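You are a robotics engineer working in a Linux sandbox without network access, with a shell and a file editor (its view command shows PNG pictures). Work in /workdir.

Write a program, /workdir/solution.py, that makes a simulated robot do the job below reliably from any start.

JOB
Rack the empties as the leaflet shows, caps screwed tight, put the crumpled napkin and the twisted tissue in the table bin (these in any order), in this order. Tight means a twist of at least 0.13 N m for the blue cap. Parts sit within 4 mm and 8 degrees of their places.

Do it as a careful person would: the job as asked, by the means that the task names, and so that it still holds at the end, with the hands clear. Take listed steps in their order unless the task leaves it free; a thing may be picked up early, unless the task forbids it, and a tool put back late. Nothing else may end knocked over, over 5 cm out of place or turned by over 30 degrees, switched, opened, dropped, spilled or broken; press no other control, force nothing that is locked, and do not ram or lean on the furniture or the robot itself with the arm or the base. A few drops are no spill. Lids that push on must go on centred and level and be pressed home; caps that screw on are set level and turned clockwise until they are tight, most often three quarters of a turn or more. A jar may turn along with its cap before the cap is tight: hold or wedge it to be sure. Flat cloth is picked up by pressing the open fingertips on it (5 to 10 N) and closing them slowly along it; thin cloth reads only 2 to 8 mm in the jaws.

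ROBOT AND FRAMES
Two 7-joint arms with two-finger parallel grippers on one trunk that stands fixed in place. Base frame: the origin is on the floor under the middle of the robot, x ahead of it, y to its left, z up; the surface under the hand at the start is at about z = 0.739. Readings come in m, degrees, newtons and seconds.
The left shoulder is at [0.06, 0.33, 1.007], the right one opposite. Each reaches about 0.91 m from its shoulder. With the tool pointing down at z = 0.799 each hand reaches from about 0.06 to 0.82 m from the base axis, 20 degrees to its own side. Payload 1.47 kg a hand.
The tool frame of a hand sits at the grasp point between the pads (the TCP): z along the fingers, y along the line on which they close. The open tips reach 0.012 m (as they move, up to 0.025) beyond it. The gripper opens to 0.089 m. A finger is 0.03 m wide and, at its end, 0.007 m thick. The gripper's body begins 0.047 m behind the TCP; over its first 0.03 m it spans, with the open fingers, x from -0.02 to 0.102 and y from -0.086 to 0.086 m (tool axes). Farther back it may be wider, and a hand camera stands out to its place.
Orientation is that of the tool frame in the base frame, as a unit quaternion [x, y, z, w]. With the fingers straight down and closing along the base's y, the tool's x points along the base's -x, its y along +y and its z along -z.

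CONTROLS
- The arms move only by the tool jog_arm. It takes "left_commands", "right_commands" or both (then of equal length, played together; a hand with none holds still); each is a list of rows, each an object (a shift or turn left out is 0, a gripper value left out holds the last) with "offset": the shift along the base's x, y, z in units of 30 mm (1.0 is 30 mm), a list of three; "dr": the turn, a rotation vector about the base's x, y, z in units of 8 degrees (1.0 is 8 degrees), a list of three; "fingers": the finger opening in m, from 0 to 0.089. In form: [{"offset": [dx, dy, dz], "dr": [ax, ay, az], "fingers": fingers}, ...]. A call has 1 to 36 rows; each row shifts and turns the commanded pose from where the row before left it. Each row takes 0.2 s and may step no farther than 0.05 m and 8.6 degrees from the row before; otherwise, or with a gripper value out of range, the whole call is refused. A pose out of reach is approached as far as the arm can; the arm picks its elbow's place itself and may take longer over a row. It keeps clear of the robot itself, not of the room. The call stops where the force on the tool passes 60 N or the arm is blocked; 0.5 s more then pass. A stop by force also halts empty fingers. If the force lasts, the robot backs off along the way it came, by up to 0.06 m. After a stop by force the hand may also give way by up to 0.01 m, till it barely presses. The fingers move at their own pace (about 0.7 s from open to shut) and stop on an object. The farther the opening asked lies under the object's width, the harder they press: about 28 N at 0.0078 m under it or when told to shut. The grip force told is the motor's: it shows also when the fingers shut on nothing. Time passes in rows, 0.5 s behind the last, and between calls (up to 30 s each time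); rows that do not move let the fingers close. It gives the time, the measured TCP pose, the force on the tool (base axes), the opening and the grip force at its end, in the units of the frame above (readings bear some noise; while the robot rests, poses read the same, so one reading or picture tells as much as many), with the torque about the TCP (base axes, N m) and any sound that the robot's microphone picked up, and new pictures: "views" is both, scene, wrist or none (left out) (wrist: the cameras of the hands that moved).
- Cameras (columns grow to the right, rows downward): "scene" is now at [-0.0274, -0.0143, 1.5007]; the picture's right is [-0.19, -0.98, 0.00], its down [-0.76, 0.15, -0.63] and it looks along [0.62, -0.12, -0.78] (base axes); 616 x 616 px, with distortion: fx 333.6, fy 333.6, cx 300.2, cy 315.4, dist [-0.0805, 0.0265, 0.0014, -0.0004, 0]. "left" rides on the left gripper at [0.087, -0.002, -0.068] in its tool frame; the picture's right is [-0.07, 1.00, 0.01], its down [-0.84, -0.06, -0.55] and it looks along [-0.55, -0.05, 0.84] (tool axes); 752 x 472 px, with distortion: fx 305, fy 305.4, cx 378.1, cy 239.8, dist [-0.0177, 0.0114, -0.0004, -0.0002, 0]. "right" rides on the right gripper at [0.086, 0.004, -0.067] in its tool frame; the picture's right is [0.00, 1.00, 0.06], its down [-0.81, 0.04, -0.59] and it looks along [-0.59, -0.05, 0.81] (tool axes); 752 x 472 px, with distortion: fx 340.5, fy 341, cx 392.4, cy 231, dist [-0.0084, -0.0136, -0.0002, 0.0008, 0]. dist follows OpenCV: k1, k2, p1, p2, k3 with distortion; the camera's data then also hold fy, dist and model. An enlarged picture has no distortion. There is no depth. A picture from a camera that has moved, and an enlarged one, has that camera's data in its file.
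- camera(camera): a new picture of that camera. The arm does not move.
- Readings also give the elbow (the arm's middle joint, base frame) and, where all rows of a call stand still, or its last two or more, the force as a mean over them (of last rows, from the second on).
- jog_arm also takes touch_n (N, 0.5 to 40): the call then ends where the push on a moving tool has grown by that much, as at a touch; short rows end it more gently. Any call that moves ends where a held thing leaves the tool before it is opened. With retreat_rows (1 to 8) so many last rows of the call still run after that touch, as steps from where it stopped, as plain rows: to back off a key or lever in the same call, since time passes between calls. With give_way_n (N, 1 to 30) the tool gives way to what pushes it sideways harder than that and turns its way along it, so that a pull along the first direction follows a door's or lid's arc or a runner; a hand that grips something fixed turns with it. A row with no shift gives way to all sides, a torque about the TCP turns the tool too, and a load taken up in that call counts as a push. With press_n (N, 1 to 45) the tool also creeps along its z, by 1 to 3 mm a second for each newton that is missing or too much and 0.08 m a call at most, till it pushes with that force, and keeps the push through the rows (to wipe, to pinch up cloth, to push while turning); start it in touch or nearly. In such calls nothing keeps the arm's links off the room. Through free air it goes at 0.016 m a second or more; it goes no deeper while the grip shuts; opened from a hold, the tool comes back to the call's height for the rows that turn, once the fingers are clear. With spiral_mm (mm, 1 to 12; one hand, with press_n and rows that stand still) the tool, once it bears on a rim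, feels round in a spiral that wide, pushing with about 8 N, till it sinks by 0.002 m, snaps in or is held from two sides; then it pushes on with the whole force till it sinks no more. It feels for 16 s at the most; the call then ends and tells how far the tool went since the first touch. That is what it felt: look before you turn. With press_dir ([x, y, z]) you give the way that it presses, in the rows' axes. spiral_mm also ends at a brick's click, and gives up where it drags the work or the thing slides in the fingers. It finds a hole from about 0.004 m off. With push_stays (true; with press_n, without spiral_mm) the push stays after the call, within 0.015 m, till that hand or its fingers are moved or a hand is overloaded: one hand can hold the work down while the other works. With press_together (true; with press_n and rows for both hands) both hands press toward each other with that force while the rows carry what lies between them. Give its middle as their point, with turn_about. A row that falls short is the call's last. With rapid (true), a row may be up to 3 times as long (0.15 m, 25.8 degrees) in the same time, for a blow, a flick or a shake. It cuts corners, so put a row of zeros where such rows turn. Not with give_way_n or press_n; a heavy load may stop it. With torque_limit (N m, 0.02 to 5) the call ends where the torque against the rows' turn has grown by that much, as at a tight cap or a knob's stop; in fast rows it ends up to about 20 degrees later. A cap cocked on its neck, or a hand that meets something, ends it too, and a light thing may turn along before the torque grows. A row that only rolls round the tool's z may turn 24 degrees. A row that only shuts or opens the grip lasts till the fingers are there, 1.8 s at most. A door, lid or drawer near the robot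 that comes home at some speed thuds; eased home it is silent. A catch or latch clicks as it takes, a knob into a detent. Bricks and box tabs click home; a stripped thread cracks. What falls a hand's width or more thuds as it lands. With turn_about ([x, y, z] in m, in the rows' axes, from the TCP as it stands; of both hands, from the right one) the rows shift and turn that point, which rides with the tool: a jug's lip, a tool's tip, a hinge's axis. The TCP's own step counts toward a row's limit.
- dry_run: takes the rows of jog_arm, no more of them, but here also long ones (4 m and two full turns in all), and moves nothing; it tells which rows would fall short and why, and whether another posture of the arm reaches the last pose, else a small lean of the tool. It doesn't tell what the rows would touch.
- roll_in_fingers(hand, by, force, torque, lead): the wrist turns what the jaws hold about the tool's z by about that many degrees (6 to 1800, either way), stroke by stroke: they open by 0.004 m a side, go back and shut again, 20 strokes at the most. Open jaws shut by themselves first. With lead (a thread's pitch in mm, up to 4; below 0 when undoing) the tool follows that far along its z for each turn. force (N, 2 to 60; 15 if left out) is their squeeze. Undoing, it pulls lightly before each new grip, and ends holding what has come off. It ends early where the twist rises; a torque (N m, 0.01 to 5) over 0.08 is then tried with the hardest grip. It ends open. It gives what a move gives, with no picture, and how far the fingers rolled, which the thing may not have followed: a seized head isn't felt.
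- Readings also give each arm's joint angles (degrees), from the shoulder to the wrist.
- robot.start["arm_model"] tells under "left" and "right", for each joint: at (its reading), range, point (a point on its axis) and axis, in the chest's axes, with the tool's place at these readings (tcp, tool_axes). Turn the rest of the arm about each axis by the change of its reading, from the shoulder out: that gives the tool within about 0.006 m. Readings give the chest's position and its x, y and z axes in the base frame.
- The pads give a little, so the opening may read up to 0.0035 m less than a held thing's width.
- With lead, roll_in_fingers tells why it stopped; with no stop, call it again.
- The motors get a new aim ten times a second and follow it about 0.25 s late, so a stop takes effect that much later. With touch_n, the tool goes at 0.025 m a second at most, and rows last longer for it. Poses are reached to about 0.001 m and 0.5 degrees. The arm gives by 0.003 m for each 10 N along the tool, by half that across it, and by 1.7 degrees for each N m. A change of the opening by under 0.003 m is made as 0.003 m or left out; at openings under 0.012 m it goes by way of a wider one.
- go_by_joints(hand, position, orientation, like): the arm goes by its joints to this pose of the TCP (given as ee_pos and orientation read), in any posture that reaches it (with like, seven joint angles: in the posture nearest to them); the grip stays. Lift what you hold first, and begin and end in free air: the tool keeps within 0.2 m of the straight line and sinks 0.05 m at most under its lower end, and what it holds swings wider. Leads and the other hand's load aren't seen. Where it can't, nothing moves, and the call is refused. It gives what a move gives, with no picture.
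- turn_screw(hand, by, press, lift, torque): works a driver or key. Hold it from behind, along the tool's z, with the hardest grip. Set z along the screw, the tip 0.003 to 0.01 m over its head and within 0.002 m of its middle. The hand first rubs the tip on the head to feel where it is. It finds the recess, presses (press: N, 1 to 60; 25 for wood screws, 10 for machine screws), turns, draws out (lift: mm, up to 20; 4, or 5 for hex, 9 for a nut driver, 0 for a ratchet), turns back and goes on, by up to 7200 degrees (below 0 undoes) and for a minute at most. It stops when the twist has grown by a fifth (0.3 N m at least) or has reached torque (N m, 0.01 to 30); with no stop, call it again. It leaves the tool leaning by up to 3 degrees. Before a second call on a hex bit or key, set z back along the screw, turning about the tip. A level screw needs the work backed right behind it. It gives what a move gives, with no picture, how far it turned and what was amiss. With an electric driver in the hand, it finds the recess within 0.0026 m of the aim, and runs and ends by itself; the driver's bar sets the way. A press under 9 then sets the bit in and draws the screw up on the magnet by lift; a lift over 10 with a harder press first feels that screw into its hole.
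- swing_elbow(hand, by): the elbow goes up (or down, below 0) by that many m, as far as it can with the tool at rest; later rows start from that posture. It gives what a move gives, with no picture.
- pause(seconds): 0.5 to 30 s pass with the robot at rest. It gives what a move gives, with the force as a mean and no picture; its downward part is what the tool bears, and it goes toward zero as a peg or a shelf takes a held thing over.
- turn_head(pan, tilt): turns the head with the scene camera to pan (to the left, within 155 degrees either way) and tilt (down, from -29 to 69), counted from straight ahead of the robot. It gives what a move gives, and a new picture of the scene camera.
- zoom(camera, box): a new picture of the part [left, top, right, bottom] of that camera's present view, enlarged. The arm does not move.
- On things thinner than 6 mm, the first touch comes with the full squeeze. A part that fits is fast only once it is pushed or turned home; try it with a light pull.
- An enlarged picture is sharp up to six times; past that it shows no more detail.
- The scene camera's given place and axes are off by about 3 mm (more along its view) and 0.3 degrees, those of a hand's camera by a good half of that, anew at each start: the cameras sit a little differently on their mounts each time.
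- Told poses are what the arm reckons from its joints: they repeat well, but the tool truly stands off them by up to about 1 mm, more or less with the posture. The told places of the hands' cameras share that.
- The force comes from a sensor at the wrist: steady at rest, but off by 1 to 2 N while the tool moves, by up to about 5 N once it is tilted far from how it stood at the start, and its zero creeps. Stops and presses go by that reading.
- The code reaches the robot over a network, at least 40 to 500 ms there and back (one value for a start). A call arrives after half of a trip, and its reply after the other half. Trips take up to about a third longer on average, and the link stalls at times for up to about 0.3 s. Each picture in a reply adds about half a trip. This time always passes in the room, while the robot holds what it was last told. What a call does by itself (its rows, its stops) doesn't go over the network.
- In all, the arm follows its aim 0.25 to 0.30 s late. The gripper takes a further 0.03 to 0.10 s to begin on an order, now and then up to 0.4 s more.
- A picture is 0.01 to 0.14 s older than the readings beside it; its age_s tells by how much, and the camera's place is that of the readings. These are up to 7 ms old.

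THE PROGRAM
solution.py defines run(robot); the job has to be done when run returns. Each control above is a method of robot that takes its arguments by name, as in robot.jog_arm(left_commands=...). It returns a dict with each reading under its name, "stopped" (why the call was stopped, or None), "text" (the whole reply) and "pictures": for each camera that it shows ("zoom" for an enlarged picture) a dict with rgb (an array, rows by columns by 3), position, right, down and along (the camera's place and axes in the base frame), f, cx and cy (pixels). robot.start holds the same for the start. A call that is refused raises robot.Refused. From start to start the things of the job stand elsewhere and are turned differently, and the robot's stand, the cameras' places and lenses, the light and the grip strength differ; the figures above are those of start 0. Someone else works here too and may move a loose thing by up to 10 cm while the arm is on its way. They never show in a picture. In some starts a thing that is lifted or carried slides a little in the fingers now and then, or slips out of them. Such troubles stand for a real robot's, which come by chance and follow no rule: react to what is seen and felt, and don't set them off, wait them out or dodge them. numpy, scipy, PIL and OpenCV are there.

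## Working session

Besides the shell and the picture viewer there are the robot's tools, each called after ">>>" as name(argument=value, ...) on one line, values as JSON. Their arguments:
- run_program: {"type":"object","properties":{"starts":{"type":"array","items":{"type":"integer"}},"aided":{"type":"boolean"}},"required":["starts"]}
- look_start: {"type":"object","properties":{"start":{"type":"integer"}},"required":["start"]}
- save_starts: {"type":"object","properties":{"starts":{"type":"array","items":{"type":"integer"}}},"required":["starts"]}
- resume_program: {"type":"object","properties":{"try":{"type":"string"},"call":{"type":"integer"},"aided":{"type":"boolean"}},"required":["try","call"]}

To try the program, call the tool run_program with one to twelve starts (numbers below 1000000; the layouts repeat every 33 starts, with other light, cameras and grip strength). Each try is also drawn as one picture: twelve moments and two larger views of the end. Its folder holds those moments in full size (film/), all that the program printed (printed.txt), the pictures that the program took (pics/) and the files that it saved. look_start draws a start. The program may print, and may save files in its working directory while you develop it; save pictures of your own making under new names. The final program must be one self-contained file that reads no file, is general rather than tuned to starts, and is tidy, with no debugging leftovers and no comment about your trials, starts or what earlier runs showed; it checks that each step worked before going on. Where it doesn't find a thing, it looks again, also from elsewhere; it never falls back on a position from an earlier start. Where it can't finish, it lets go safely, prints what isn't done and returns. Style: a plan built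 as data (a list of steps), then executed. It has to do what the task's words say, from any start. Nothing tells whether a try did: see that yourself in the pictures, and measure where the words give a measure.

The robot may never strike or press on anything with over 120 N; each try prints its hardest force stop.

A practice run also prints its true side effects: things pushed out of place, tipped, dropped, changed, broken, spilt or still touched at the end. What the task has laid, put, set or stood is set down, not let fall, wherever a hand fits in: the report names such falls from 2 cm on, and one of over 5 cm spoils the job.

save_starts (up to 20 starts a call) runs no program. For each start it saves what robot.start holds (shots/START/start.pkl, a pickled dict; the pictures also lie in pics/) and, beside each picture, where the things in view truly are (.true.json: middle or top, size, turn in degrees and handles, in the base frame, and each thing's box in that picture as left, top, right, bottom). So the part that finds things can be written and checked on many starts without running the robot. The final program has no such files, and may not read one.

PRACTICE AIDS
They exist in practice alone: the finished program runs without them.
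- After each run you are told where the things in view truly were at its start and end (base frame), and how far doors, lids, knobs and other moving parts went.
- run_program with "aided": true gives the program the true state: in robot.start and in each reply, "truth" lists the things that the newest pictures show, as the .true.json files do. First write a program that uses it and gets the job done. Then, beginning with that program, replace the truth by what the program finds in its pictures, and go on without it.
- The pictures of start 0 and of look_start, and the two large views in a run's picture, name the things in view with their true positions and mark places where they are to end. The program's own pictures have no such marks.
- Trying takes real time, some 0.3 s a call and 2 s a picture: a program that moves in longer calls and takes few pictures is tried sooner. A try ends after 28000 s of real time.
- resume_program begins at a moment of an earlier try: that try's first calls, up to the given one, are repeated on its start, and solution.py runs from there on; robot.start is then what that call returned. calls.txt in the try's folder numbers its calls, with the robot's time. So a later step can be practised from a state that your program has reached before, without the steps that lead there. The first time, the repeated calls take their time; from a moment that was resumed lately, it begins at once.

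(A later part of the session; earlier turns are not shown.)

```bash
cd /workdir && cat src/50_job.py
```

```text
# ---------------------------------------------------------------------------------------------
# Looking and getting about
# ---------------------------------------------------------------------------------------------

class Surveyor:
    """The robot as it looks over the table and moves its arms above it."""
    STRIPS = {"scene": ((-1, -0.3), (-0.35, 0.35), (0.3, 1)), "left": ((-0.25, 0.9),), "right": ((-0.9, 0.25),)}

    def __init__(self, robot):
        self.link = Link(robot)
        self.arms = {side: Arm(self.link, side) for side in SIDES}
        self.cameras = {name: Camera(np.array([3, 3, 5, 5, 5, 5]) * (0.001 if name == "scene" else 0.0006))
                        for name in self.STRIPS}
        self.world = World(None)

    def look(self, camera, box=None):
        if box:
            picture = self.link.call("zoom", camera=camera, box=box)["pictures"]["zoom"]
        else:
            picture = self.link.call("camera", camera=camera)["pictures"][camera]
        return View(self.cameras[camera], picture, [part for arm in self.arms.values() for part in arm.parts(camera)])

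    def steer(self, arm, pose):
        """Take an arm to a pose by a clear route."""
        if not arm.is_at(pose, 0.008):
            corners = Space(self.world, arm.side).route(arm.pose, pose, arm.opening, arm.load)
            if corners is None:
                raise Setback(f"there is no clear way for the {arm.side} arm")
            arm.travel(corners)

    def park(self, but=None):
        """Take the arms to their lookouts, the lower one first."""
        for arm in sorted(self.arms.values(), key=lambda arm: arm.pose[2]):
            if arm is not but:
                self.steer(arm, lookout(self.world.table, arm.side))

    def go(self, arm, pose, opening=None):
        """Take an arm to a pose with the other one out of the way; an empty hand arrives with this opening."""
        self.park(but=arm)
        if opening:
            arm.grip(min(opening, arm.opening))
        self.steer(arm, pose)
        if opening:
            arm.grip(opening)

    def raise_hands(self):
        """Lift both hands out of the head's view, well above anything that may stand on a table."""
        for side, arm in self.arms.items():
            y = 0.3 if side == "left" else -0.3
            for pose in (raised(arm.pose, max(1.14 - arm.pose[2], 0)), [0.4, y, 1.18, 0, 0], [0.4, y, 1.3, 0, 45]):
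                arm.move(np.array(pose, float))

    def look_round(self):
        """Pictures of the table from above, part by part."""
        views, table = [], self.world.table
        for side, wides in (("left", (0.65, 0.2)), ("right", (-0.6, -0.2))):
            for wide, deep in product(wides, (-0.6, 0.0)):
                poses = Space(self.world, side).viewpoints(table.point(deep, wide), 0.47)
                poses = poses[(poses[:, 2] > table.centre[2] + 0.31) & (np.abs(posture(side, poses)[1]) < 15)]
                if len(poses):
                    self.go(self.arms[side], poses[np.argmin(np.abs(poses[:, 4] - 30))], WIDE_OPEN)
                    views.append(self.look(side))
        return views

    def survey(self, thorough=False):
        """Look over the table and bring what is known of it up to date; look from elsewhere for what is missing."""
        wholes, views, table = [], self.look_round() if thorough else [], self.world.table
        self.park()
        for arm in self.arms.values():
            arm.grip(WIDE_OPEN)
        for camera, strips in self.STRIPS.items():
            wholes.append(self.look(camera))
            for strip in strips:
                corners = table.point([-1, -1, 0.6, 0.6], strip * 2)
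                views.append(self.look(camera, wholes[-1].box_round(np.vstack([corners, corners[2:] + 0.12 * UP]))))
        locate_fixtures(self.world, wholes, views + wholes[1:])
        take_stock(self.world, views + wholes[1:])

    def touch_table(self):
        """Find the table's level by a light touch on a free spot."""
        for spot, arm in product(free_spots(self.world, self.world.caddy.place, self.world.caddy.place),
                                 self.arms.values()):
            poses = np.array([[*(spot + fingertip(0.02) * UP), yaw, 0] for yaw in ALL_ROUND])
            pose, merit = Space(self.world, arm.side).best_pose(poses, 0.02, 0.10)
            if merit > -3:
                self.go(arm, raised(pose, 0.10), 0.02)
                arm.way_out = 0.02, arm.pose[2]
                arm.feel_down(raised(pose, 0.012), 4.0, 0.005)
                above = arm.feel_down(raised(pose, -0.012), 3.0, 0.001) - 0.012
                arm.back_out()
                if abs(above) < 0.010:
                    self.world.table.centre[2] = self.world.caddy.place[2] = spot[2] + above
                    return
        raise Setback("the table was not felt where it is seen")

    def true_up_cameras(self):
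        """Learn how the cameras sit on their mounts, from the caddy as seen from several sides."""
        caddy, views = self.world.caddy, []
        for side, arm in self.arms.items():
            poses = Space(self.world, side).viewpoints(caddy.point([0, 0, Caddy.TOP]), 0.28)
            for roll in (-90, 0, 90) if len(poses) else ():
                pose = poses[np.argmin(np.abs(posture(side, poses)[1] - roll) + np.abs(poses[:, 4] - 30 * (roll == 0)))]
                self.go(arm, pose, WIDE_OPEN)
                views.append(self.look(side))
        self.park()
        views.append(self.look("scene", self.look("scene").box_round(caddy.point(caddy.face(0.03)))))
        for view in views:
            view.cover([body for body in self.world.bodies() if isinstance(body, Thing)])
        self.world.caddy = align_cameras(views, caddy, [0.01, 0.01, 0.0003, 3, 0.03], (0.008, *FINE, 0.001))


# ---------------------------------------------------------------------------------------------
# Doing the job
# ---------------------------------------------------------------------------------------------

ATTEMPTS = 6
CAP_TORQUE = 0.22       # N m, well over the twist that counts as tight


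class Job(Surveyor):
    def carry_out(self, step):
        """Do a step, taking stock anew after each setback; returns whether it is done."""
        for attempt in range(ATTEMPTS):
            try:
                if attempt:
                    self.free_hands()
                    self.survey(thorough=attempt % 2 == 0)
                getattr(self, step.action)(step)
            except Setback as setback:
                print(f"{step}: {setback}")
            else:
                self.world.done.append(step)
                return True
        return False

    def free_hands(self):
        """Back out from among the things, and set down what a hand still holds."""
        for arm in self.arms.values():
            arm.back_out()
            if arm.grasp and self.sees_load(arm, self.look(arm.side)):
                here = carried(arm.load, *arm.frame).foot
                space = Space(self.world, arm.side)
                for landing in map(Stand, free_spots(self.world, here, here)):
                    if arm.grasp and landing.pose(space, arm.grasp)[0] is not None:
                        self.set_aside(arm, landing)
            if arm.grasp:
                raise Setback("there is no free spot to set the load down on")

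    def give_up(self):
        for tidy_up in (self.free_hands, self.park):
            try:
                tidy_up()
            except Setback as setback:
                print(setback)

    # The steps of the plan

    def get_bearings(self, _):
        """Find the table and all that is on it, its exact level, and how the cameras sit."""
        if not self.world.caddy:
            self.raise_hands()
            self.world.table = find_table(self.look("scene"), ROUGH_LEVEL)
            self.survey()
        if self.world.missing() or not self.world.bin:
            raise Setback("not all things are to be seen")
        self.touch_table()
        self.true_up_cameras()
        self.survey()

    def free_the_hemmed_in(self, _):
        """Set aside what the hands could no longer get at once the caddy has filled."""
        for index, step in enumerate(PLAN):
            later = replace(self.world, loose=[], done=PLAN[:index])
            for thing in list(self.world.loose):
                if thing.kind.name == step.thing and not any(picks(later, thing)):
                    if transfer := relay(self.world, thing):
                        self.set_aside(self.take(transfer), transfer.landing)

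    def rack(self, step):
        """Stand a thing in its hole."""
        if self.world.missing()[step.thing] and self.sits(step, self.inspect(step)):
            return
        arm = self.fetch(step)

        def locate(view):
            self.follow_caddy(view, carried(arm.load, *arm.frame))
            return landing_of(self.world, step)

        self.stand(arm, landing_of(self.world, step), locate)
        if not self.sits(step, self.look(arm.side)):
            raise Setback("it does not sit in its hole")

    def screw_on(self, step):
        """Set a cap level on its bottle and turn it tight."""
        if self.world.missing()["cap"] and self.sits(step, self.inspect(step)):
            arm = self.regrip_cap(step)
            self.tighten(arm)
        else:
            arm = self.fetch(step)
            self.set_cap(arm, step)
            turned = self.tighten(arm)
            if turned < 150:
                arm.move(pose_with(arm.load, carried(arm.load, *arm.frame).foot, arm.pose[3] + min(turned, 40))[0])
                raise Setback("the cap jammed before it had run down its thread")
        arm.let_go()
        arm.back_out()
        if not self.sits(step, self.look(arm.side)):
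            raise Setback("the cap is not on its bottle")

    def throw_away(self, step):
        """Lower a paper into the bin and let it go there."""
        arm, world = self.fetch(step), self.world
        for _ in range(2):
            landing = Drop(world.bin)
            pose = self.hover(arm, landing)
            view = self.look(arm.side)
            self.check_load(arm, view)
            view.robot_parts.append(carried(arm.load, *arm.frame).skin())
            world.bin, share = find_again([view], world, world.bin, 0.02)
            if share < LIKELY:
                raise Setback("the bin is not where it was")
            if gap(world.bin.foot, landing.foot) < 0.002:
                break
        arm.way_out = arm.grasp.release, arm.pose[2]
        if arm.feel_down(pose, 4.0, 0.005) > 0.02:
            raise Setback("the hand met something above the bin")
        arm.let_go()
        arm.back_out()
        self.look(arm.side)

    def look_it_over(self, _):
        """With the hands clear, see that all is as it should be."""
        self.survey()

    # Taking things

    def fetch(self, step):
        """Get a step's thing into a hand that can bring it to its landing, by way of the table if need be."""
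        for _ in range(5):
            if self.world.missing()[step.thing] or not self.world.bin:
                raise Setback("not all things are to be seen")
            landing = landing_of(self.world, step)
            transfer = next_transfer(self.world, step.thing, landing)
            if transfer is None:
                break
            arm = self.take(transfer)
            if transfer.landing is landing:
                return arm
            self.set_aside(arm, transfer.landing)
        raise Setback("no hand can bring it to its place")

    def spot(self, arm, thing, spread):
        """Bring a loose thing's place up to date from a hand's camera."""
        found, share = find_again([self.look(arm.side)], self.world, thing, spread)
        if share < LIKELY:
            raise Setback(f"the {thing.kind.name} is not where it was")
        thing.foot, thing.axis, thing.scale = found.foot, found.axis, found.scale

    def take(self, transfer):
        """Come down on a thing as it is seen from just above, grip it and lift it; returns the arm."""
        arm, thing, grasp, pick = self.arms[transfer.side], transfer.thing, transfer.grasp, transfer.pick
        space, paper = Space(self.world, arm.side, thing), thing.kind.name == "paper"
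        for _ in range(3):
            self.go(arm, raised(pick, grasp.rise), grasp.opening)
            self.spot(arm, thing, 0.025)
            grasp = grasp_of(thing, grasp.tilt)
            poses = space.windings(grasp.poses)
            pick = poses[np.argmin(np.abs(poses[:, 3] - pick[3]))]
            if space.column_clearance(pick[None], grasp.opening, grasp.rise, thing, slack=-0.007)[0] < TIGHT / 2:
                raise Setback(f"there is no room for the hand at the {thing.kind.name}")
            if arm.is_at(raised(pick, grasp.rise), 0.012):
                break
        arm.grip(grasp.opening)
        arm.reach(raised(pick, grasp.rise))
        arm.way_out = grasp.opening, arm.pose[2]
        if arm.feel_down(pick, 4.0, 0.005) > 0.004:
            raise Setback(f"the hand met something above the {thing.kind.name}")
        seen = thing.middle
        if not paper:
            self.spot(arm, thing, 0.010)
        if gap(seen, thing.middle) > 0.005:
            raise Setback(f"the {thing.kind.name} has moved")
        arm.grip(PAPER_PINCH if paper else grasp.width - thing.kind.squeeze)
        arm.grasp = grasp
        self.world.loose.remove(thing)
        arm.back_out()
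        self.check_load(arm, self.look(arm.side))
        return arm

    def sees_load(self, arm, view):
        """Whether the hand still holds its load; how the load sits in it is brought up to date."""
        if arm.load.kind.name == "paper":
            wad = carried(arm.load, *arm.frame).middle + np.linspace(-0.012, 0.012, 7)[:, None] * arm.frame[1][:, 0]
            held = colour_share([view], "pale", wad) > 0.3
        else:
            load, share = find_load(view, arm.load, *arm.frame)
            arm.grasp, held = replace(arm.grasp, load=load), share > 0.25
        if not held:
            arm.grasp = None
        return held

    def check_load(self, arm, view):
        if not self.sees_load(arm, view):
            raise Setback("it is not in the hand")

    # Setting things down

    def hover(self, arm, landing):
        """Bring a load above its landing; returns the pose to let go in."""
        pose, _ = landing.pose(Space(self.world, arm.side), arm.grasp)
        if pose is None:
            raise Setback("as it sits in the hand, it can't be brought to its place")
        self.go(arm, raised(pose, landing.rise))
        return pose

    def line_up(self, arm, landing, locate):
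        """Hold a load upright over its landing as both are seen from there; returns the pose to go down to."""
        for _ in range(3):
            yaw = self.hover(arm, landing)[3]
            view = self.look(arm.side)
            self.check_load(arm, view)
            landing = locate(view)
            aim = pose_with(arm.load, landing.foot, yaw)[0]
            if arm.is_at(raised(aim, landing.rise), 0.010):
                arm.reach(raised(aim, landing.rise))
                arm.way_out = arm.grasp.release, aim[2] + max(landing.rise, arm.grasp.rise - 0.015)
                return aim
        raise Setback("it can't be lined up with its place")

    def stand(self, arm, landing, locate):
        """Lower a load till it stands on its landing, let go and rise."""
        for force in (4.0, 6.0, 8.0):
            aim = self.line_up(arm, landing, locate)
            foot = carried(arm.load, aim[:3], tool_axes(*aim[3:])).foot
            if arm.feel_down(raised(aim, 0.005), force, 0.005) < 0.002:
                arm.feel_down(raised(aim, -0.002), force - 1, 0.001)
            self.check_load(arm, self.look(arm.side))
            if abs(carried(arm.load, *arm.frame).foot[2] - foot[2]) < 0.004:
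                arm.let_go()
                arm.back_out()
                return
            arm.back_out()
        raise Setback("it does not go all the way down")

    def set_aside(self, arm, landing):
        """Set a load down on a free spot of the table."""
        load = arm.load
        self.stand(arm, landing, lambda _: landing)
        if load.kind.name == "paper":
            load = replace(load, scale=np.array([2 * load.scale[1], 0.02]))
        self.world.loose.append(load.set_down(landing.foot, arm.pose[3]))

    def follow_caddy(self, view, held):
        view.cover([held, *(body for body in self.world.bodies() if isinstance(body, Thing))])
        caddy, share = follow_caddy([view], self.world.caddy, FINE)
        if share < 0.5:
            raise Setback("the caddy is not where it was")
        self.world.caddy = caddy

    def inspect(self, step):
        """A close picture of a step's place."""
        thing = self.world.racked(step)
        top = thing.at(thing.height)
        side = min(SIDES, key=lambda side: gap(SHOULDER[side], top))
        poses = Space(self.world, side).viewpoints(top, 0.24)
        if not len(poses):
            raise Setback("there is no room to look at its place")
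        self.go(self.arms[side], poses[np.argmin(np.abs(posture(side, poses)[1]) + np.abs(poses[:, 4] - 45))], WIDE_OPEN)
        return self.look(side)

    def sits(self, step, view):
        """Whether a picture shows a step's thing in its place."""
        thing = self.world.racked(step)
        view.cover_before(thing, [other for other in self.world.in_caddy() if gap(other.foot, thing.foot) > 0.02])
        found = refit([view], thing, FINE)
        return gap(found.foot, thing.foot) < 0.004 and match([view], found) > LIKELY

    # Caps

    def find_neck(self, step, view, hidden_by=()):
        """The landing on a bottle's neck, as a picture shows it."""
        bottle = self.world.racked(replace(step, thing="bottle"))
        view.cover(hidden_by)
        found = refit([view], bottle, FINE)
        if gap(found.foot, bottle.foot) > 0.005 or edge_share([view], found, 0.001)[0] < LIKELY:
            raise Setback("the bottle is not where it was")
        landing = landing_of(self.world, step)
        return replace(landing, foot=landing.foot + found.foot - bottle.foot)

    def set_cap(self, arm, step):
        """Lower the held cap over the neck till it rests on the thread."""
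        for _ in range(3):
            aim = self.line_up(arm, landing_of(self.world, step),
                               lambda view: self.find_neck(step, view, [carried(arm.load, *arm.frame)]))
            arm.reach(raised(aim, CAP_SEATED + 0.005))
            if arm.feel_down(aim, 3.0, 0.001) < CAP_SEATED - CAP_SET / 2:
                return
            arm.back_out()
        raise Setback("the cap does not go over the neck")

    def regrip_cap(self, step):
        """Take hold of a cap that is on its bottle already; returns the arm."""
        cap, landing = self.world.racked(step), landing_of(self.world, step)
        ways = [(side, grasp_of(cap, tilt)) for side in SIDES for tilt in (0.0, 12.0, 24.0, 36.0)]
        side, grasp = max(ways, key=lambda way: landing.pose(Space(self.world, way[0]), way[1])[1] + way[1].merit)
        arm, (pose, _) = self.arms[side], landing.pose(Space(self.world, side), grasp)
        if pose is None:
            raise Setback("no hand can turn the cap")
        self.go(arm, raised(pose, landing.rise), grasp.opening)
        pose = pose_with(grasp.load, refit([self.look(side)], cap, FINE).foot, pose[3])[0]
        arm.reach(raised(pose, landing.rise))
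        arm.way_out = grasp.opening, arm.pose[2]
        if arm.feel_down(pose, 4.0, 0.005) > 0.004:
            raise Setback("the hand met something above the cap")
        arm.grip(grasp.width - cap.kind.squeeze)
        arm.grasp = grasp
        return arm

    def tighten(self, arm):
        """Turn the held cap, stroke by stroke, till it twice resists with the full torque; returns how far it went.

        The press holds the bottle against the caddy's floor; it grows where the bottle turns along.
        """
        grasp, turned, stops = arm.grasp, 0.0, 0
        centre = carried(grasp.load, *arm.frame).foot
        stroke = Neck(centre, 0.0).stroke(Space(self.world, arm.side), grasp)[:, 3]
        first, last = arm.pose[3], stroke.min(initial=arm.pose[3] - 40)
        while stops < 2:
            if turned > 1400:
                raise Setback("the cap does not come tight")
            if arm.pose[3] - last < 20:
                centre[2] = carried(grasp.load, *arm.frame).foot[2]
                arm.let_go()
                for pose in pose_with(grasp.load, centre, np.linspace(arm.pose[3], first, int((first - last) / 45) + 2)[1:]):
                    arm.reach(pose, 0.003)
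                arm.reach(pose)
                arm.grip(grasp.width - grasp.load.kind.squeeze)
                arm.grasp = grasp
            press = float(np.interp(turned, [150, 250, 650, 1000], [6, 20, 20, 38]))
            angle, resisted = arm.twist(centre, min(arm.pose[3] - last, 140), press, CAP_TORQUE)
            turned, stops = turned + angle, (stops * (angle < 30) + 1) * resisted
        return turned


def run(robot):
    job = Job(robot)
    for index, step in enumerate(PLAN):
        if not job.carry_out(step):
            job.give_up()
            print("Not done:", "; ".join(map(str, PLAN[index:])))
            return
        print("Done:", step)
```

```bash
cd /workdir && cat dev/rep.py dev/crops.py dev/learn.py dev/hooks.py dev/wrap.py dev/build; ls dev; ls runs/018_start0 runs/018_start0/keep | head -30
```

```text
from vis import *
import pickle,glob,os
from dataclasses import replace
from hooks import NAMES,mm,ps
def rundir(r): return sorted(glob.glob(f'/workdir/runs/{r}*'),key=len)[0]
def recs(r):
    d=rundir(r); R=pickle.load(open(d+'/recs.pkl','rb'))
    if not os.path.exists(d+'/keep'): os.system(f'mkdir {d}/keep; ln {d}/pics/*.png {d}/keep/ 2>/dev/null || cp {d}/pics/*.png {d}/keep/')
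    P=sorted((p for p in glob.glob(d+'/keep/*.png') if not os.path.basename(p).startswith('000')),key=lambda p:int(os.path.basename(p).split('_')[0]))
    assert len(P)==len(R),(len(P),len(R))
    for x,p in zip(R,P): x['file']=p; x['run']=os.path.basename(d)
    return {x['n']:x for x in R}
T=lambda t:t and S.Thing(S.KINDS[t[0]],*t[1:])
def arms_of(x):
    link=type('L',(),{})(); link.readings=x['readings']
    return {h:S.Arm(link,h) for h in S.SIDES}
def view(x,cam=None):
    p=dict(x['pic']); p['rgb']=cv2.imread(x['file'])[:,:,::-1]
    return S.View(cam or S.Camera(**x['camera']),p,[q for a in arms_of(x).values() for q in a.parts(x['cam'])])
def world(x):
    return S.World(S.Table(*x['table']),x['caddy'] and S.Caddy(*x['caddy']),x['leaflet'] and S.Leaflet(*x['leaflet']),T(x['bin']),[T(t) for t in x['loose']],[S.PLAN[i] for i in x['done']])
def true_thing(x,name,near,s=None):
    c=[t for t in x['truth'] or [] if t['name'] in NAMES[name] and 'centre' in t]
    t=min(c,key=lambda t:np.linalg.norm(np.array(t['centre'])-near),default=None)
    if not t or np.linalg.norm(np.array(t['centre'])-near)>.04: return None
    th=S.Thing(S.KINDS[name],np.zeros(3),S.UP,np.full(2,s or x['caddy'][2])); th.foot=np.array(t['centre'])-th.middle; th.t=t
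    return th
def show(items,out='/workdir/out/a.png',cols=2,width=752):
    ims=[]
    for lab,im in items:
        im=cv2.resize(im,(width,int(im.shape[0]*width/im.shape[1])),interpolation=cv2.INTER_AREA if im.shape[1]>width else cv2.INTER_LINEAR); cv2.putText(im,str(lab),(3,14),0,.5,(0,255,255)); ims.append(im)
    H=max(i.shape[0] for i in ims); ims=[np.pad(i,((0,H-i.shape[0]),(0,0),(0,0))) for i in ims]; ims+=[ims[0]*0]*(-len(ims)%cols)
    cv2.imwrite(out,np.vstack([np.hstack(ims[i:i+cols]) for i in range(0,len(ims),cols)]))
def crop(v,bodies,size=480,gam=.7,pad=25,dots=True):
    px=np.clip(np.vstack([v.project(b.skin()) for b in bodies]),0,v.size); c=(px.min(0)+px.max(0))/2; h=(px.max(0)-px.min(0)).max()/2+pad; k=size/2/h
    im=(255*(np.clip(np.exp(v.log)-6,0,255)/255)**gam).astype(np.uint8)[:,:,::-1].copy()
    im=cv2.warpAffine(im,np.array([[k,0,size/2-k*c[0]],[0,k,size/2-k*c[1]]]),(size,size),flags=cv2.INTER_CUBIC)
    for b,col in zip(bodies,((0,255,0),(255,0,255),(0,255,255))):
        if not dots: break
        if getattr(b,'kind',None) and not b.kind.rings: cv2.polylines(im,[cv2.convexHull(((v.project(b.skin())-c)*k+size/2).astype(np.int32))],True,col,1); continue
        p,n,sh=v.trace(b)
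        for q in p[sh]: cv2.circle(im,tuple(np.round((q-c)*k+size/2).astype(int).tolist()),1,col,-1)
    return im
if __name__=='__main__':
    R=recs(sys.argv[1]); items=[]
    for n in sys.argv[2:]:
        x=R[int(n)]; v=view(x); w=world(x); a=arms_of(x)
        items.append((n,draw(v,w.bodies()+[S.carried(T(l),*a[h].frame) for h,l in x['loads'].items() if l])))
    show(items,cols=2 if len(items)<5 else 3,width=752 if len(items)<5 else 600)
from rep import *
# crops.py run:n[:kind] ...
items=[]; C={}
for a in sys.argv[1:]:
    r,n,*k=a.split(':'); R=C.setdefault(r,None) or recs(r); C[r]=R; x=R[int(n)]; v=view(x); w=world(x); A=arms_of(x)
    tg=x['tags'][0]
    if k: b=w.racked(S.PLAN[int(k[0])])
    elif tg[0]=='spot': b=min(w.loose+[w.bin],key=lambda t:np.linalg.norm(t.middle-tg[2]))
    elif tg[0]=='load': b=S.carried(T(x['loads'][x['cam']]),*A[x['cam']].frame)
    else: b=w.racked(S.PLAN[tg[1]])
    if b.upright: b=true_thing(x,b.kind.name,b.middle) or b
    items.append((a,crop(v,[b],480,dots=not os.environ.get('NODOTS'))))
show(items,cols=4,width=480)
from rep import *
name=sys.argv[1]; runs=sys.argv[2:]
K=S.KINDS[name]; H=K.profile[-1][0]; Rm=max(p[1] for p in K.profile)
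hs=np.arange(-.006,H+.006,.0005 if H>.03 else .0002); rs=np.arange(Rm-(.02 if name!='cap' else .008),Rm+.004,.00025 if H>.03 else .000125)
acc=np.zeros((2,5,len(hs),len(rs))); cnt=np.zeros((2,1,len(hs),len(rs))); seen=set(); n=0
for r in runs:
    R=recs(r); 
    for x in R.values():
        if not x['done'] or not x['truth']: continue
        for t in x['truth']:
            if t['name'] not in NAMES[name] or t.get('tilt')!=0 or 'centre' not in t: continue
            key=(r,tuple(t['centre']),tuple(np.round(x['pic']['position'],2)),round(x['pic']['f'],-2))
            if key in seen: continue
            seen.add(key); s=[u['size'][2]/.172 for y in R.values() for u in y['truth'] or [] if u['name']=='drained bottle' and 'size' in u][0]
            th=true_thing(x,name,np.array(t['centre']),s)
            if x['pic']['f']/np.linalg.norm(th.middle-x['pic']['position'])<1000 or x['cam']=='scene': continue
            v=view(x); w=world(x); v.cover_before(th,[b for b in w.bodies() if not(isinstance(b,S.Thing) and S.gap(b.middle,th.middle)<.02)])
            az=S.angle_of(v.origin-th.foot); n+=1
            for half,a0 in enumerate((az,az+180)):
                sp=S.bearing(a0+np.linspace(-75,75,11)); P=th.foot+s*(hs[:,None,None,None]*S.UP+rs[:,None,None]*sp)
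                px=v.project(P); run=S.unit(v.project(P+1e-3*np.cross(S.UP,sp))-px); nrm=-run[...,::-1]*[1,-1]; ok=v.cells(px)[1]
                d=np.maximum(1,.001*v.focal[0]/((P-v.origin)@v.axes[2]))[...,None]
                g=lambda k:cv2.remap(v.log,(px+k*nrm).reshape(len(hs),-1,2).astype(np.float32),None,cv2.INTER_LINEAR).reshape(*px.shape[:-1],3)
                c=g(0); step=g(1)-g(-1); ridge=c-(g(2)+g(-2))/2; wide=c-(g(2*d)+g(-2*d))/2; B=np.array([-1,0,1.])
                F=np.clip(np.array([ridge.mean(-1)*2,step.mean(-1),wide@B/2,step@B,np.sqrt((step**2+ridge**2).mean(-1))]),-.3,.3)
                acc[half]+=(F*ok).sum(-1); cnt[half]+=ok.sum(-1)
M=acc/np.maximum(cnt,1); print(n,'views'); np.savez(f'/workdir/out/learn_{name}.npz',M=M,hs=hs,rs=rs)
k=900//len(hs); k=min(k,5); ims=[]
for f,fn in enumerate(('ridge','step out','blue band','blue step','any')):
    for half in (0,1):
        m=np.clip(M[half,f][::-1]/.2,-1,1); im=(255*np.stack([1-np.maximum(m,0),1-abs(m),1+np.minimum(m,0)],-1)).astype(np.uint8); im=cv2.resize(im,(len(rs)*2,len(hs)*k),interpolation=cv2.INTER_NEAREST)
        pr=np.array(K.profile); cv2.polylines(im,[np.stack([(pr[:,1]-rs[0])/(rs[1]-rs[0])*2,(hs[-1]-pr[:,0])/(hs[1]-hs[0])*k],-1).astype(np.int32)],False,(0,160,0))
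        for h in np.arange(0,H+.001,.01): cv2.putText(im,f'{h*1000:.0f}-',(0,int((hs[-1]-h)/(hs[1]-hs[0])*k)+4),0,.35,(0,0,0))
        cv2.putText(im,fn+(' near',' far')[half],(30,10),0,.4,(0,0,0)); im[:,-1]=0; ims.append(im)
cv2.imwrite(f'/workdir/out/learn_{name}.png',np.hstack(ims))
import numpy as np, pickle, time, builtins, traceback, copy, os
from scipy.spatial.transform import Rotation
NAMES={'bottle':'drained bottle','can':'drained can','glass':'used tumbler','cup':'paper cup','cap':'blue cap','bin':'table bin','paper':('crumpled napkin','twisted tissue'),'caddy':'clearing caddy'}
def mm(v): return '['+' '.join(f'{x*1000:.1f}' for x in v)+']'
def ps(p): return '('+' '.join(f'{x:.3f}' for x in p[:3])+''.join(f' {x:.0f}' for x in p[3:])+')'
def install(G):
    f=open('log.txt','w'); fc=open('moves.txt','w'); st={'n':0,'truth':[],'last':{}, 'job':None,'pics':0,'t0':time.time()}; recs=[]
    def log(*a):
        for o in (f,fc): builtins.print(f'[{st["n"]}]',*a,file=o,flush=True)
    def pr(*a): builtins.print(*a); log('>>',*a)
    G['print']=pr
    def truth(name,p):
        c=[t for t in st['truth'] if t['name'] in NAMES[name] and 'centre' in t]
        return min(c,key=lambda t:np.linalg.norm(np.array(t['centre'])-p),default=None)
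    def err(th):
        if th is None: return 'None'
        t=truth(th.kind.name,th.middle)
        if not t: return 'at'+ps(th.middle)
        return 'err'+mm(th.middle-t['centre'])+(f' tilt {t.get("tilt")}/{np.degrees(np.arccos(np.clip(th.axis[2],-1,1))):.1f}' if t.get('tilt') is not None else '')
    def cerr(c):
        t=truth('caddy',c.place)
        return ('err'+mm(c.point([0,0,.02])-t['centre'])+f' yaw {G["wrap"](c.yaw-90-t["yaw"]):.1f} s {c.scale:.3f}/{max(t["size"])/.27:.3f}') if t else ps(c.place)+f' {c.yaw:.1f} {c.scale:.3f}'
    def after(owner,name,fn):
        orig=owner[name] if isinstance(owner,dict) else getattr(owner,name)
        def w(*a,**k):
            r=orig(*a,**k); fn(r,*a,**k); return r
        owner.__setitem__(name,w) if isinstance(owner,dict) else setattr(owner,name,w)
    def call(r,link,control,**k):
        st['n']+=1
        if r.get('truth') and r.get('pictures'): st['truth']=r['truth']
        if control in('camera','zoom'):
            st['pics']+=1; builtins.print(f'[{st["n"]}]',control,k,file=fc,flush=True)
            pic=dict(next(iter(r['pictures'].values()))); pic.pop('rgb'); j=st['job']
            w=j.world; T=lambda t:t and (t.kind.name,t.foot.copy(),t.axis.copy(),t.scale.copy()); F=lambda c:c and (c.place.copy(),c.yaw,c.scale)
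            recs.append(dict(n=st['n'],cam=k['camera'],zoom=control=='zoom',pic=pic,truth=r.get('truth'),readings={a:b for a,b in link.readings.items() if a.startswith(('left','right'))},
              camera=copy.deepcopy(j.cameras[k['camera']].__dict__),table=w.table and copy.deepcopy((w.table.centre,w.table.yaw,w.table.half)),caddy=F(w.caddy),leaflet=F(w.leaflet),bin=T(w.bin),loose=[T(t) for t in w.loose],done=[G['PLAN'].index(s) for s in w.done],loads={h:T(a.load) for h,a in j.arms.items()}))
            return
        h=k.get('hand') or ('left' if 'left_commands' in k else 'right'); a=st['job'].arms[h]
        rows=k.get(h+'_commands',[]); opt={x:(np.round(y,4).tolist()) for x,y in k.items() if x in('touch_n','press_n','torque_limit','spiral_mm')}
        extra=[l for l in r['text'].split('\n') if not l.startswith(('left_','right_','clock','chest','head')) and 'joints allow' not in l and l!=r['stopped'] and control!='swing_elbow']
        builtins.print(f'[{st["n"]}] {r["clock"]}',h[0],control if control!='jog_arm' else f'{len(rows)}r',opt or '',ps(a.pose),'F',r[h+'_ft_force'],'T',r[h+'_torque'],'w',r[h+'_grip_width'],r[h+'_finger_force'],'q',np.round(r[h+'_joint angles']).astype(int).tolist(),(r['stopped'] or '')[:90],' | '.join(extra)[:300],file=fc,flush=True)
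        if st['job'].world.table: st['wall']=min(st.get('wall',1),float(st['job'].world.table.distance(a.read('elbow'))))
        if extra: builtins.print(f'[{st["n"]}] TEXT',' | '.join(extra)[:200],file=f,flush=True)
    after(G['Link'],'call',call)
    def tag(what):
        if recs: recs[-1].setdefault('tags',[]).append(what)
    def fa(r,views,world,thing,spread):
        if len(views)==1: log('  spot',thing.kind.name,f'q={r[1]:.2f}',err(r[0]),'moved',r[0] and mm(r[0].middle-thing.middle)); tag(('spot',thing.kind.name,thing.middle.copy(),spread))
    after(G,'find_again',fa)
    def fl(r,view,load,place,axes):
        log('  load',load.kind.name,f'q={r[1]:.2f}',err(G['carried'](r[0],place,axes)),'dfoot',mm(r[0].foot-load.foot)); tag(('load',))
    after(G,'find_load',fl)
    after(G,'follow_caddy',lambda r,views,c,*a:(log('  caddy',f'q={r[1]:.2f}',cerr(r[0])),tag(('caddy',))))
    after(G,'search',lambda r,v,w,name:log('  search',name,r and ps(r.middle),'lying' if r and r.toppled else '',f'{G["match"](v,r):.2f}' if r and name!='paper' else '') if w.done or r is None else None)
    J=G['Job']
    def sv(r,j,*a,**k):
        st['truth']=[t for x in recs[-8:] for t in (x['truth'] or [])]
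        es=[(np.linalg.norm((t.middle-truth(t.kind.name,t.middle)['centre'])[:2]),t.kind.name) for t in j.world.loose+[j.world.bin] if t and truth(t.kind.name,t.middle)]
        log('  survey',k or '','missing',dict(j.world.missing()),' '.join(f'{n[:3]}{e*1000:.0f}' for e,n in es)); tag(('survey',))
    after(J,'survey',sv)
    def lvl():
        z=[t['foot_top_z'][0] for x in recs[:9] for t in (x['truth'] or []) if t['name'] in('blue cap','drained can','used tumbler','paper cup') and 'foot_top_z' in t]
        return np.mean(z) if z else 0
    after(J,'touch_table',lambda r,j:log('  level',f'{j.world.level:.4f} true {lvl():.4f}'))
    after(J,'true_up_cameras',lambda r,j:log('  trued',cerr(j.world.caddy),*(n+mm(c.mount) for n,c in j.cameras.items())))
    after(G,'next_transfer',lambda r,*a:log('  transfer',r and f'{r.side} {r.thing.kind.name} tilt {r.grasp.tilt} pick{ps(r.pick)} -> {type(r.landing).__name__}{ps(r.landing.foot)}'))
    def sits(r,j,step,view):
        th=j.world.racked(step); fo=G['refit']([view],th,G['FINE'])
        log('  sits',r,f'q={G["match"]([view],fo):.2f}','off',mm(fo.foot-th.foot),'model',err(th)); tag(('sits',G['PLAN'].index(step)))
    after(J,'sits',sits)
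    A=G['Arm']
    after(A,'feel_down',lambda r,a,p,force,step:log(f'  down short {r*1000:.1f}') if step<0.002 or abs(r)>0.0015 else None)
    after(A,'twist',lambda r,a,c,ang,press,tq:log(f'  twist {r[0]:.0f}/{ang:.0f} press {press:.0f} stop {r[1]} z {a.pose[2]:.4f} F',a.read('ft_force'),'Tz',a.read('torque')[2]))
    after(A,'grip',lambda r,a,w:log(f'  grip {w*1000:.1f} -> {a.opening*1000:.1f} {a.read("finger_force")}N') if a.way_out and not a.grasp and w<a.way_out[0]-0.004 else None)
    flags=open('/workdir/dev/flags').read().split()
    if 'lenient' in flags:
        fl0=G['find_load']; G['find_load']=lambda v,load,*a:(fl0(v,load,*a),(load,1.0))[1]
        s0=J.sits; J.sits=lambda *a:(s0(*a),True)[1]
        G['LIKELY']=0.15
    init=J.__init__
    def ji(s,robot): init(s,robot); st['job']=s
    J.__init__=ji
    orig=G['run']
    def run(robot):
        try: orig(robot)
        except Exception: log(traceback.format_exc()); raise
        finally:
            log('END elbow-wall',round(st.get('wall',1),3),'pics',st['pics'],'real',round(time.time()-st['t0']),'cpu',round(time.process_time()),'clock',st['job'].link.readings.get('clock')); pickle.dump(recs,open('recs.pkl','wb'))
    return run


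# ===== practice logging (not part of the final program) =====
import sys as _sys
_sys.path.insert(0, '/workdir/dev')
import hooks as _hooks
run = _hooks.install(globals())
#!/bin/bash
# dev/build [final]
cd /workdir; cat src/*.py > solution.py; [ "$1" = final ] || cat dev/wrap.py >> solution.py
python3 -m pyflakes solution.py 2>/dev/null; python3 -m py_compile solution.py && wc -l solution.py; rm -rf __pycache__
__pycache__
all.sh
build
core.py
crops.py
data.py
flags
handgrid.py
hooks.py
last
learn.py
lib0.py
m.py
mont.py
objgrid.py
rect.py
rep.py
stats.py
t_caddy.py
t_leaf.py
t_plan.py
t_table.py
t_things.py
top.py
truths.py
vis.py
wrap.py
runs/018_start0:
calls.txt
film
film.png
keep
log.txt
moves.txt
pics
printed.txt
recs.pkl
solution.py

runs/018_start0/keep:
000_left.png
000_right.png
000_scene.png
009_scene.png
013_scene.png
014_zoom.png
015_zoom.png
016_zoom.png
017_left.png
018_zoom.png
019_right.png
020_zoom.png
033_left.png
035_left.png
039_left.png
046_right.png
049_right.png
```

```bash
cd /workdir && cat runs/018_start0/log.txt | cut -c1-150
```

```text
[18]   caddy q=0.98 (0.648 -0.160 0.741) 1.0 1.009
[18]   survey  missing {} cup3 can0 bot3 bot4 pap5 pap1 cap1 cap1 gla2 gla1
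[22]   down short 10.5
[23]   level 0.7396 true 0.7390
[48]   trued (0.649 -0.161 0.739) 1.0 1.010 scene[-0.5 -1.5 1.8 0.1 4.9 -0.8] left[-1.2 -1.8 0.4 3.1 -1.1 0.3] right[0.6 0.2 2.4 1.1 -0.3 -0.2]
[56]   caddy q=0.98 (0.649 -0.160 0.739) 1.0 1.010
[56]   survey  missing {} cup3 can1 bot3 bot4 pap6 pap2 cap2 cap0 gla3 gla2
[56] >> Done: get bearings
[56] >> Done: free the hemmed in
[56]   transfer right bottle tilt 8.0 pick(0.660 -0.595 0.924 -20 8) -> Stand(0.693 -0.069 0.745)
[60]   spot bottle q=0.40 err[0.5 -0.9 0.2] tilt 0/0.0 moved [-2.7 1.4 -0.0]
[63]   spot bottle q=0.41 err[0.3 0.4 0.2] tilt 0/0.0 moved [-0.2 1.3 0.0]
[64]   grip 21.9 -> 25.3 8.0N
[66]   load bottle q=0.84 err[-2.2 0.7 -0.9] tilt 0/0.6 dfoot [-3.4 0.0 1.4]
[71]   load bottle q=0.80 err[-2.4 -0.4 -2.7] tilt 0/0.7 dfoot [-4.9 0.1 2.4]
[71]   caddy q=0.84 err[0.2 0.3 0.6] yaw 0.0 s 1.010/1.007
[75]   down short 2.6
[76]   load bottle q=0.79 err[-1.6 -0.6 2.5] tilt 0/1.6 dfoot [-4.6 0.4 -2.4]
[79]   sits True q=0.36 off [-0.3 -0.3 -0.0] model err[0.0 0.0 0.3] tilt 0/0.0
[79] >> Done: rack bottle (back left)
[79]   transfer right bottle tilt -55.0 pick(0.531 -0.436 0.774 -97 35) -> Stand(0.472 -0.186 0.739)
[85]   spot bottle q=0.51 err[0.9 0.7 2.7] tilt 92/90.0 moved [-0.1 -1.5 0.3]
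[88]   spot bottle q=0.50 err[1.3 5.2 2.7] tilt 92/90.0 moved [0.4 4.5 0.0]
[89]   grip 50.5 -> 52.5 4.4N
[91]   load bottle q=0.57 err[1.6 6.0 -5.3] tilt 92/84.8 dfoot [-12.8 -0.0 10.6]
[98]   load bottle q=0.69 err[-1.2 -5.3 4.6] tilt 1/1.6 dfoot [-5.0 0.3 3.5]
[103]   down short 4.0
[104]   load bottle q=0.69 err[-1.9 -5.8 3.7] tilt 1/2.1 dfoot [-4.0 0.2 2.9]
[106]   transfer right bottle tilt 0.0 pick(0.472 -0.186 0.924 20 0) -> Stand(0.695 -0.160 0.745)
[109]   spot bottle q=0.40 err[0.8 0.2 0.2] tilt 0/0.0 moved [-0.3 -1.1 0.0]
[114]   spot bottle q=0.42 err[0.4 -0.1 0.2] tilt 0/0.0 moved [-0.4 -0.3 0.0]
[115]   grip 21.9 -> 24.8 8.5N
[117]   load bottle q=0.77 err[-0.9 0.3 -0.2] tilt 0/0.2 dfoot [-0.6 0.2 -0.7]
[120]   load bottle q=0.80 err[-7.7 -1.6 -11.2] tilt 0/1.4 dfoot [-5.6 0.1 11.8]
[120]   caddy q=0.79 err[0.1 0.3 0.6] yaw -0.1 s 1.010/1.007
[123]   down short 1.6
[124]   load bottle q=0.78 err[-1.4 0.4 -2.7] tilt 0/1.3 dfoot [1.1 0.0 2.5]
[127]   sits True q=0.34 off [-0.6 -0.8 -0.0] model err[-1.5 0.1 0.3] tilt 0/0.0
[127] >> Done: rack bottle (back middle)
[127]   transfer right cap tilt 8.0 pick(0.513 -0.587 0.768 -30 8) -> Neck(0.693 -0.069 0.907)
[131]   spot cap q=0.81 err[0.6 -0.3 -0.0] tilt 0/0.0 moved [-0.8 0.4 0.0]
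[134]   spot cap q=0.82 err[0.6 -0.4 -0.0] tilt 0/0.0 moved [0.0 -0.1 0.0]
[135]   grip 20.9 -> 32.8 27.6N
[137]   load cap q=0.78 err[1.6 -0.1 1.6] tilt 0/0.6 dfoot [0.3 0.1 -1.0]
[141]   load cap q=0.74 err[0.1 1.1 1.0] tilt 0/0.3 dfoot [0.4 0.3 -0.5]
[145]   down short 12.7
[147]   load cap q=0.77 err[0.5 0.4 0.4] tilt 0/0.1 dfoot [-0.4 0.2 -0.1]
[150]   down short 4.7
[151]   twist 130/130 press 6 stop False z 0.9388 F [-0.3 -0.1  5.7] Tz 0.01
[157]   grip 20.9 -> 32.8 28.1N
[158]   twist 130/130 press 6 stop False z 0.9378 F [-0.4  0.9  4.9] Tz 0.04
[164]   grip 20.9 -> 32.5 27.5N
[165]   twist 129/130 press 20 stop False z 0.9352 F [-2.1  0.  20.6] Tz 0.03
[173]   grip 20.9 -> 32.5 27.9N
[174]   twist 82/130 press 20 stop True z 0.9344 F [-0.8 -0.9  2. ] Tz -0.01
[175]   twist 8/48 press 20 stop True z 0.9345 F [-0.5 -0.8  2.2] Tz 0.0
[178]   sits True q=0.82 off [0.2 1.4 0.0] model err[0.1 -1.1 0.1] tilt 0/0.0
[178] >> Done: screw on cap (back left)
[178]   transfer right cap tilt 0.0 pick(0.474 -0.070 0.767 30 0) -> Neck(0.695 -0.160 0.907)
[183]   spot cap q=0.82 err[0.6 -0.1 -0.0] tilt 0/0.0 moved [0.5 -0.4 0.0]
[186]   spot cap q=0.82 err[0.5 0.1 -0.0] tilt 0/0.0 moved [-0.1 0.2 0.0]
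[187]   grip 20.9 -> 32.5 28.2N
[189]   load cap q=0.77 err[0.3 0.3 0.2] tilt 0/0.1 dfoot [-1.1 0.2 -0.5]
[193]   load cap q=0.73 err[0.8 0.1 -0.2] tilt 1/0.9 dfoot [-1.0 0.1 0.5]
[195]   down short 4.1
[196]   twist 140/140 press 6 stop False z 0.9368 F [-0.6 -0.3  5.3] Tz 0.02
[197]   twist 140/140 press 6 stop False z 0.9354 F [-0.4 -0.1  5.8] Tz 0.01
[207]   grip 20.9 -> 32.8 28.1N
[208]   twist 140/140 press 20 stop False z 0.9332 F [-1.5  0.4 19.6] Tz 0.02
[209]   twist 52/140 press 20 stop True z 0.9333 F [-0.4 -0.4  1.6] Tz -0.01
[210]   twist 5/98 press 20 stop True z 0.9332 F [-1.  -0.4  1.9] Tz -0.01
[213]   sits True q=0.79 off [1.2 0.2 0.0] model err[-1.5 -0.9 0.1] tilt 0/0.0
[213] >> Done: screw on cap (back middle)
[213]   transfer right can tilt 0.0 pick(0.439 -0.289 0.869 10 0) -> Stand(0.696 -0.251 0.745)
[219]   spot can q=0.41 err[0.9 -0.7 -0.0] tilt 0/0.0 moved [0.6 -0.1 -0.0]
[223]   spot can q=0.70 err[0.1 -0.6 -0.0] tilt 0/0.0 moved [-0.8 0.0 0.0]
[224]   grip 47.1 -> 52.5 13.5N
[226]   load can q=0.84 err[-0.5 -0.4 -0.8] tilt 1/0.6 dfoot [-0.9 0.2 1.1]
[230]   load can q=0.82 err[0.6 -0.5 -0.2] tilt 1/0.2 dfoot [-0.6 0.0 0.7]
[230]   caddy q=0.72 err[0.0 0.2 0.6] yaw -0.1 s 1.010/1.007
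[232]   down short 2.4
[233]   load can q=0.79 err[0.2 -0.4 -0.2] tilt 1/0.1 dfoot [-0.3 0.3 0.7]
[236]   sits True q=0.24 off [-0.7 0.3 0.0] model err[1.9 -1.0 0.1] tilt 0/0.0
[236] >> Done: rack can (back right)
[236]   transfer left glass tilt 16.0 pick(0.641 0.284 0.824 0 16) -> Stand(0.609 -0.071 0.745)
[241]   spot glass q=0.10 err[-0.2 0.6 -0.2] tilt 0/0.0 moved [-1.2 -1.5 0.0]
[241] >> rack glass (front left): the glass is not where it was
[253]   caddy q=0.97 (0.649 -0.160 0.739) 0.9 1.010
[253]   survey {'thorough': False} missing {} cup3 pap7 pap2 gla3 gla2
[253]   transfer left glass tilt 16.0 pick(0.641 0.284 0.824 0 16) -> Stand(0.610 -0.070 0.745)
[256]   spot glass q=0.20 err[-0.9 0.6 -0.2] tilt 0/0.0 moved [-1.9 -1.4 0.0]
[259]   spot glass q=0.26 err[-1.5 0.2 -0.2] tilt 0/0.0 moved [-0.5 -0.3 0.0]
[260]   grip 55.5 -> 57.3 18.2N
[262]   load glass q=0.74 err[-0.8 -0.1 1.6] tilt 0/1.0 dfoot [1.2 -0.7 -1.3]
[265]   load glass q=0.79 err[0.1 0.4 0.2] tilt 0/0.8 dfoot [1.3 -0.9 -0.7]
[265]   caddy q=0.77 err[0.8 0.0 0.6] yaw -0.2 s 1.010/1.007
[270]   down short 2.3
[271]   load glass q=0.71 err[-0.7 0.6 0.8] tilt 1/0.1 dfoot [-0.0 -0.5 -0.7]
[274]   sits False q=0.00 off [0.4 1.0 0.0] model err[0.1 0.4 -0.1] tilt 0/0.0
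[274] >> Done: rack glass (front left)
[274]   transfer right glass tilt 8.0 pick(0.661 -0.392 0.824 -10 8) -> Stand(0.611 -0.162 0.745)
[280]   spot glass q=0.49 err[0.6 -1.4 -0.2] tilt 0/0.0 moved [-2.3 -0.0 0.0]
[285]   spot glass q=0.57 err[-1.6 -1.0 -0.2] tilt 0/0.0 moved [-2.2 0.4 0.0]
[286]   grip 55.5 -> 57.5 18.8N
[288]   load glass q=0.70 err[-0.1 -0.0 1.0] tilt 0/1.2 dfoot [0.3 0.1 -1.2]
[293]   load glass q=0.73 err[-0.7 0.4 1.3] tilt 0/1.0 dfoot [0.4 0.1 -1.4]
[293]   caddy q=0.71 err[0.4 0.4 0.6] yaw -0.1 s 1.010/1.007
[296]   down short 1.7
[297]   load glass q=0.59 err[0.4 0.2 0.6] tilt 0/1.1 dfoot [0.6 0.3 -1.0]
[300]   sits True q=0.23 off [-0.4 0.6 0.0] model err[0.0 -0.2 -0.1] tilt 0/0.0
[300] >> Done: rack glass (front middle)
[300]   transfer left cup tilt 32.0 pick(0.815 0.304 0.811 0 32) -> Stand(0.613 -0.252 0.745)
[306]   spot cup q=0.29 err[1.8 1.8 -0.3] tilt 0/0.0 moved [-0.7 0.3 -0.0]
[311]   spot cup q=0.46 err[1.9 1.5 -0.3] tilt 0/0.0 moved [0.0 -0.4 0.0]
[312]   grip 51.5 -> 52.0 0.7N
[314]   load cup q=0.77 err[-3.6 -1.2 -2.8] tilt 0/2.0 dfoot [-4.4 0.0 1.0]
[314] >> rack cup (front right): there is no clear way for the left arm
[315]   load cup q=0.69 err[0.9 -0.8 5.0] tilt 0/1.1 dfoot [1.8 -0.4 -4.2]
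[318]   load cup q=0.84 err[0.1 -2.1 3.4] tilt 0/4.3 dfoot [4.1 -0.2 -0.5]
[323]   down short 1.8
[324]   load cup q=0.72 err[-0.9 0.3 3.1] tilt 0/0.4 dfoot [0.1 -0.4 -4.0]
[338]   caddy q=0.94 (0.649 -0.160 0.739) 1.0 1.010
[338]   survey {'thorough': False} missing {} pap7 pap2 cup2
[338]   transfer right cup tilt 8.0 pick(0.450 -0.035 0.811 40 8) -> Stand(0.613 -0.252 0.745)
[341]   spot cup q=0.28 err[-0.2 -2.4 -0.3] tilt 0/0.0 moved [-2.1 -3.5 0.0]
[344]   spot cup q=0.14 err[-0.2 -2.5 -0.3] tilt 0/0.0 moved [0.1 -0.1 0.0]
[344] >> rack cup (front right): the cup is not where it was
[381]   caddy q=0.96 (0.649 -0.160 0.739) 0.9 1.010
[381]   survey {'thorough': True} missing {} pap5 pap2 cup2
[381]   transfer right cup tilt 8.0 pick(0.446 -0.037 0.811 40 8) -> Stand(0.613 -0.252 0.745)
[384]   spot cup q=0.28 err[-0.6 -1.9 -0.3] tilt 0/0.0 moved [1.0 -0.9 0.0]
[387]   spot cup q=0.15 err[-0.8 -0.6 -0.3] tilt 0/0.0 moved [-0.2 1.3 0.0]
[387] >> rack cup (front right): the cup is not where it was
[399]   caddy q=0.94 (0.649 -0.160 0.739) 0.9 1.010
[399]   survey {'thorough': False} missing {} pap6 pap1 cup2
[399]   transfer right cup tilt 8.0 pick(0.450 -0.035 0.811 40 8) -> Stand(0.613 -0.252 0.745)
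[402]   spot cup q=0.27 err[-0.8 -1.9 -0.3] tilt 0/0.0 moved [-2.5 -2.3 0.0]
[405]   spot cup q=0.18 err[-0.2 -0.9 -0.3] tilt 0/0.0 moved [0.6 1.0 0.0]
[406]   grip 51.5 -> 51.5 1.0N
[407] >> rack cup (front right): stopped in row 1 (right hand): the held thing left the tool; the commanded pose is now the measured one
[409]   load cup q=0.86 err[-2.2 -1.4 -0.1] tilt 0/1.2 dfoot [-1.7 0.1 -0.9]
[411]   load cup q=0.86 err[-1.8 -1.0 0.6] tilt 1/1.6 dfoot [-1.2 -0.1 -0.6]
[413]   down short 0.9
[414]   load cup q=0.81 err[-2.0 -1.3 -0.6] tilt 0/1.0 dfoot [-1.5 -0.0 -1.0]
[451]   caddy q=0.96 (0.649 -0.160 0.739) 0.9 1.010
[451]   survey {'thorough': True} missing {} pap5 pap2 cup2
[451]   transfer right cup tilt 8.0 pick(0.449 -0.058 0.811 30 8) -> Stand(0.613 -0.252 0.745)
[454]   spot cup q=0.27 err[-0.4 -2.3 -0.3] tilt 0/0.0 moved [-1.0 -4.1 0.0]
[459]   spot cup q=0.31 err[-0.9 -2.6 -0.3] tilt 0/0.0 moved [-0.5 -0.3 0.0]
[460]   grip 51.5 -> 52.0 1.9N
[462]   load cup q=0.86 err[-2.4 -1.8 0.6] tilt 0/1.0 dfoot [-0.7 -0.0 0.5]
[466]   load cup q=0.86 err[-1.9 2.5 -0.4] tilt 1/0.7 dfoot [-1.1 0.1 0.5]
[466]   caddy q=0.58 err[0.1 1.0 0.6] yaw -0.0 s 1.010/1.007
[469]   down short 2.0
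[470]   load cup q=0.86 err[-0.9 2.1 -0.1] tilt 0/1.0 dfoot [-3.0 0.1 -0.5]
[473]   sits False q=0.00 off [-0.3 0.6 0.0] model err[-0.8 0.5 -0.2] tilt 0/0.0
[473] >> Done: rack cup (front right)
[473]   transfer left paper tilt 0.0 pick(0.493 0.244 0.766 -45 0) -> Drop(0.687 0.075 0.739)
[478]   spot paper q=1.00 err[1.3 6.2 1.4] moved [-3.6 3.8 0.0]
[483]   grip 12.0 -> 16.0 14.8N
[488]   spot bin q=0.51 err[6.3 -3.0 2.2] tilt 0/0.0 moved [6.0 -3.7 1.4]
[490]   spot bin q=0.50 err[6.3 0.3 1.7] tilt 0/0.0 moved [-0.0 3.2 -0.5]
[494] >> Done: throw away paper
[494]   transfer left paper tilt 0.0 pick(0.510 0.119 0.766 51 0) -> Drop(0.693 0.074 0.739)
[498]   spot paper q=1.00 err[-3.4 -4.1 3.4] moved [-2.1 -2.7 0.0]
[502]   grip 12.0 -> 15.2 10.3N
[507]   spot bin q=0.58 err[5.5 -1.8 0.7] tilt 0/0.0 moved [-0.8 -2.1 -1.0]
[508]   spot bin q=0.58 err[3.7 -1.8 0.2] tilt 0/0.0 moved [-1.8 0.0 -0.5]
[509]   down short -1.7
[512] >> Done: throw away paper
[524]   caddy q=0.88 (0.649 -0.160 0.739) 0.9 1.010
[524]   survey  missing {} 
[524] >> Done: look it over
[524] END elbow-wall 0.271 pics 167 real 868 cpu 99 clock 809.4
```

```bash
cd /workdir/dev && for k in can glass cup cap bin; do python3 learn.py $k 017_start0 018_start0 018_start35 018_start9; done
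```

```text
65 views
74 views
40 views
133 views
58 views
```

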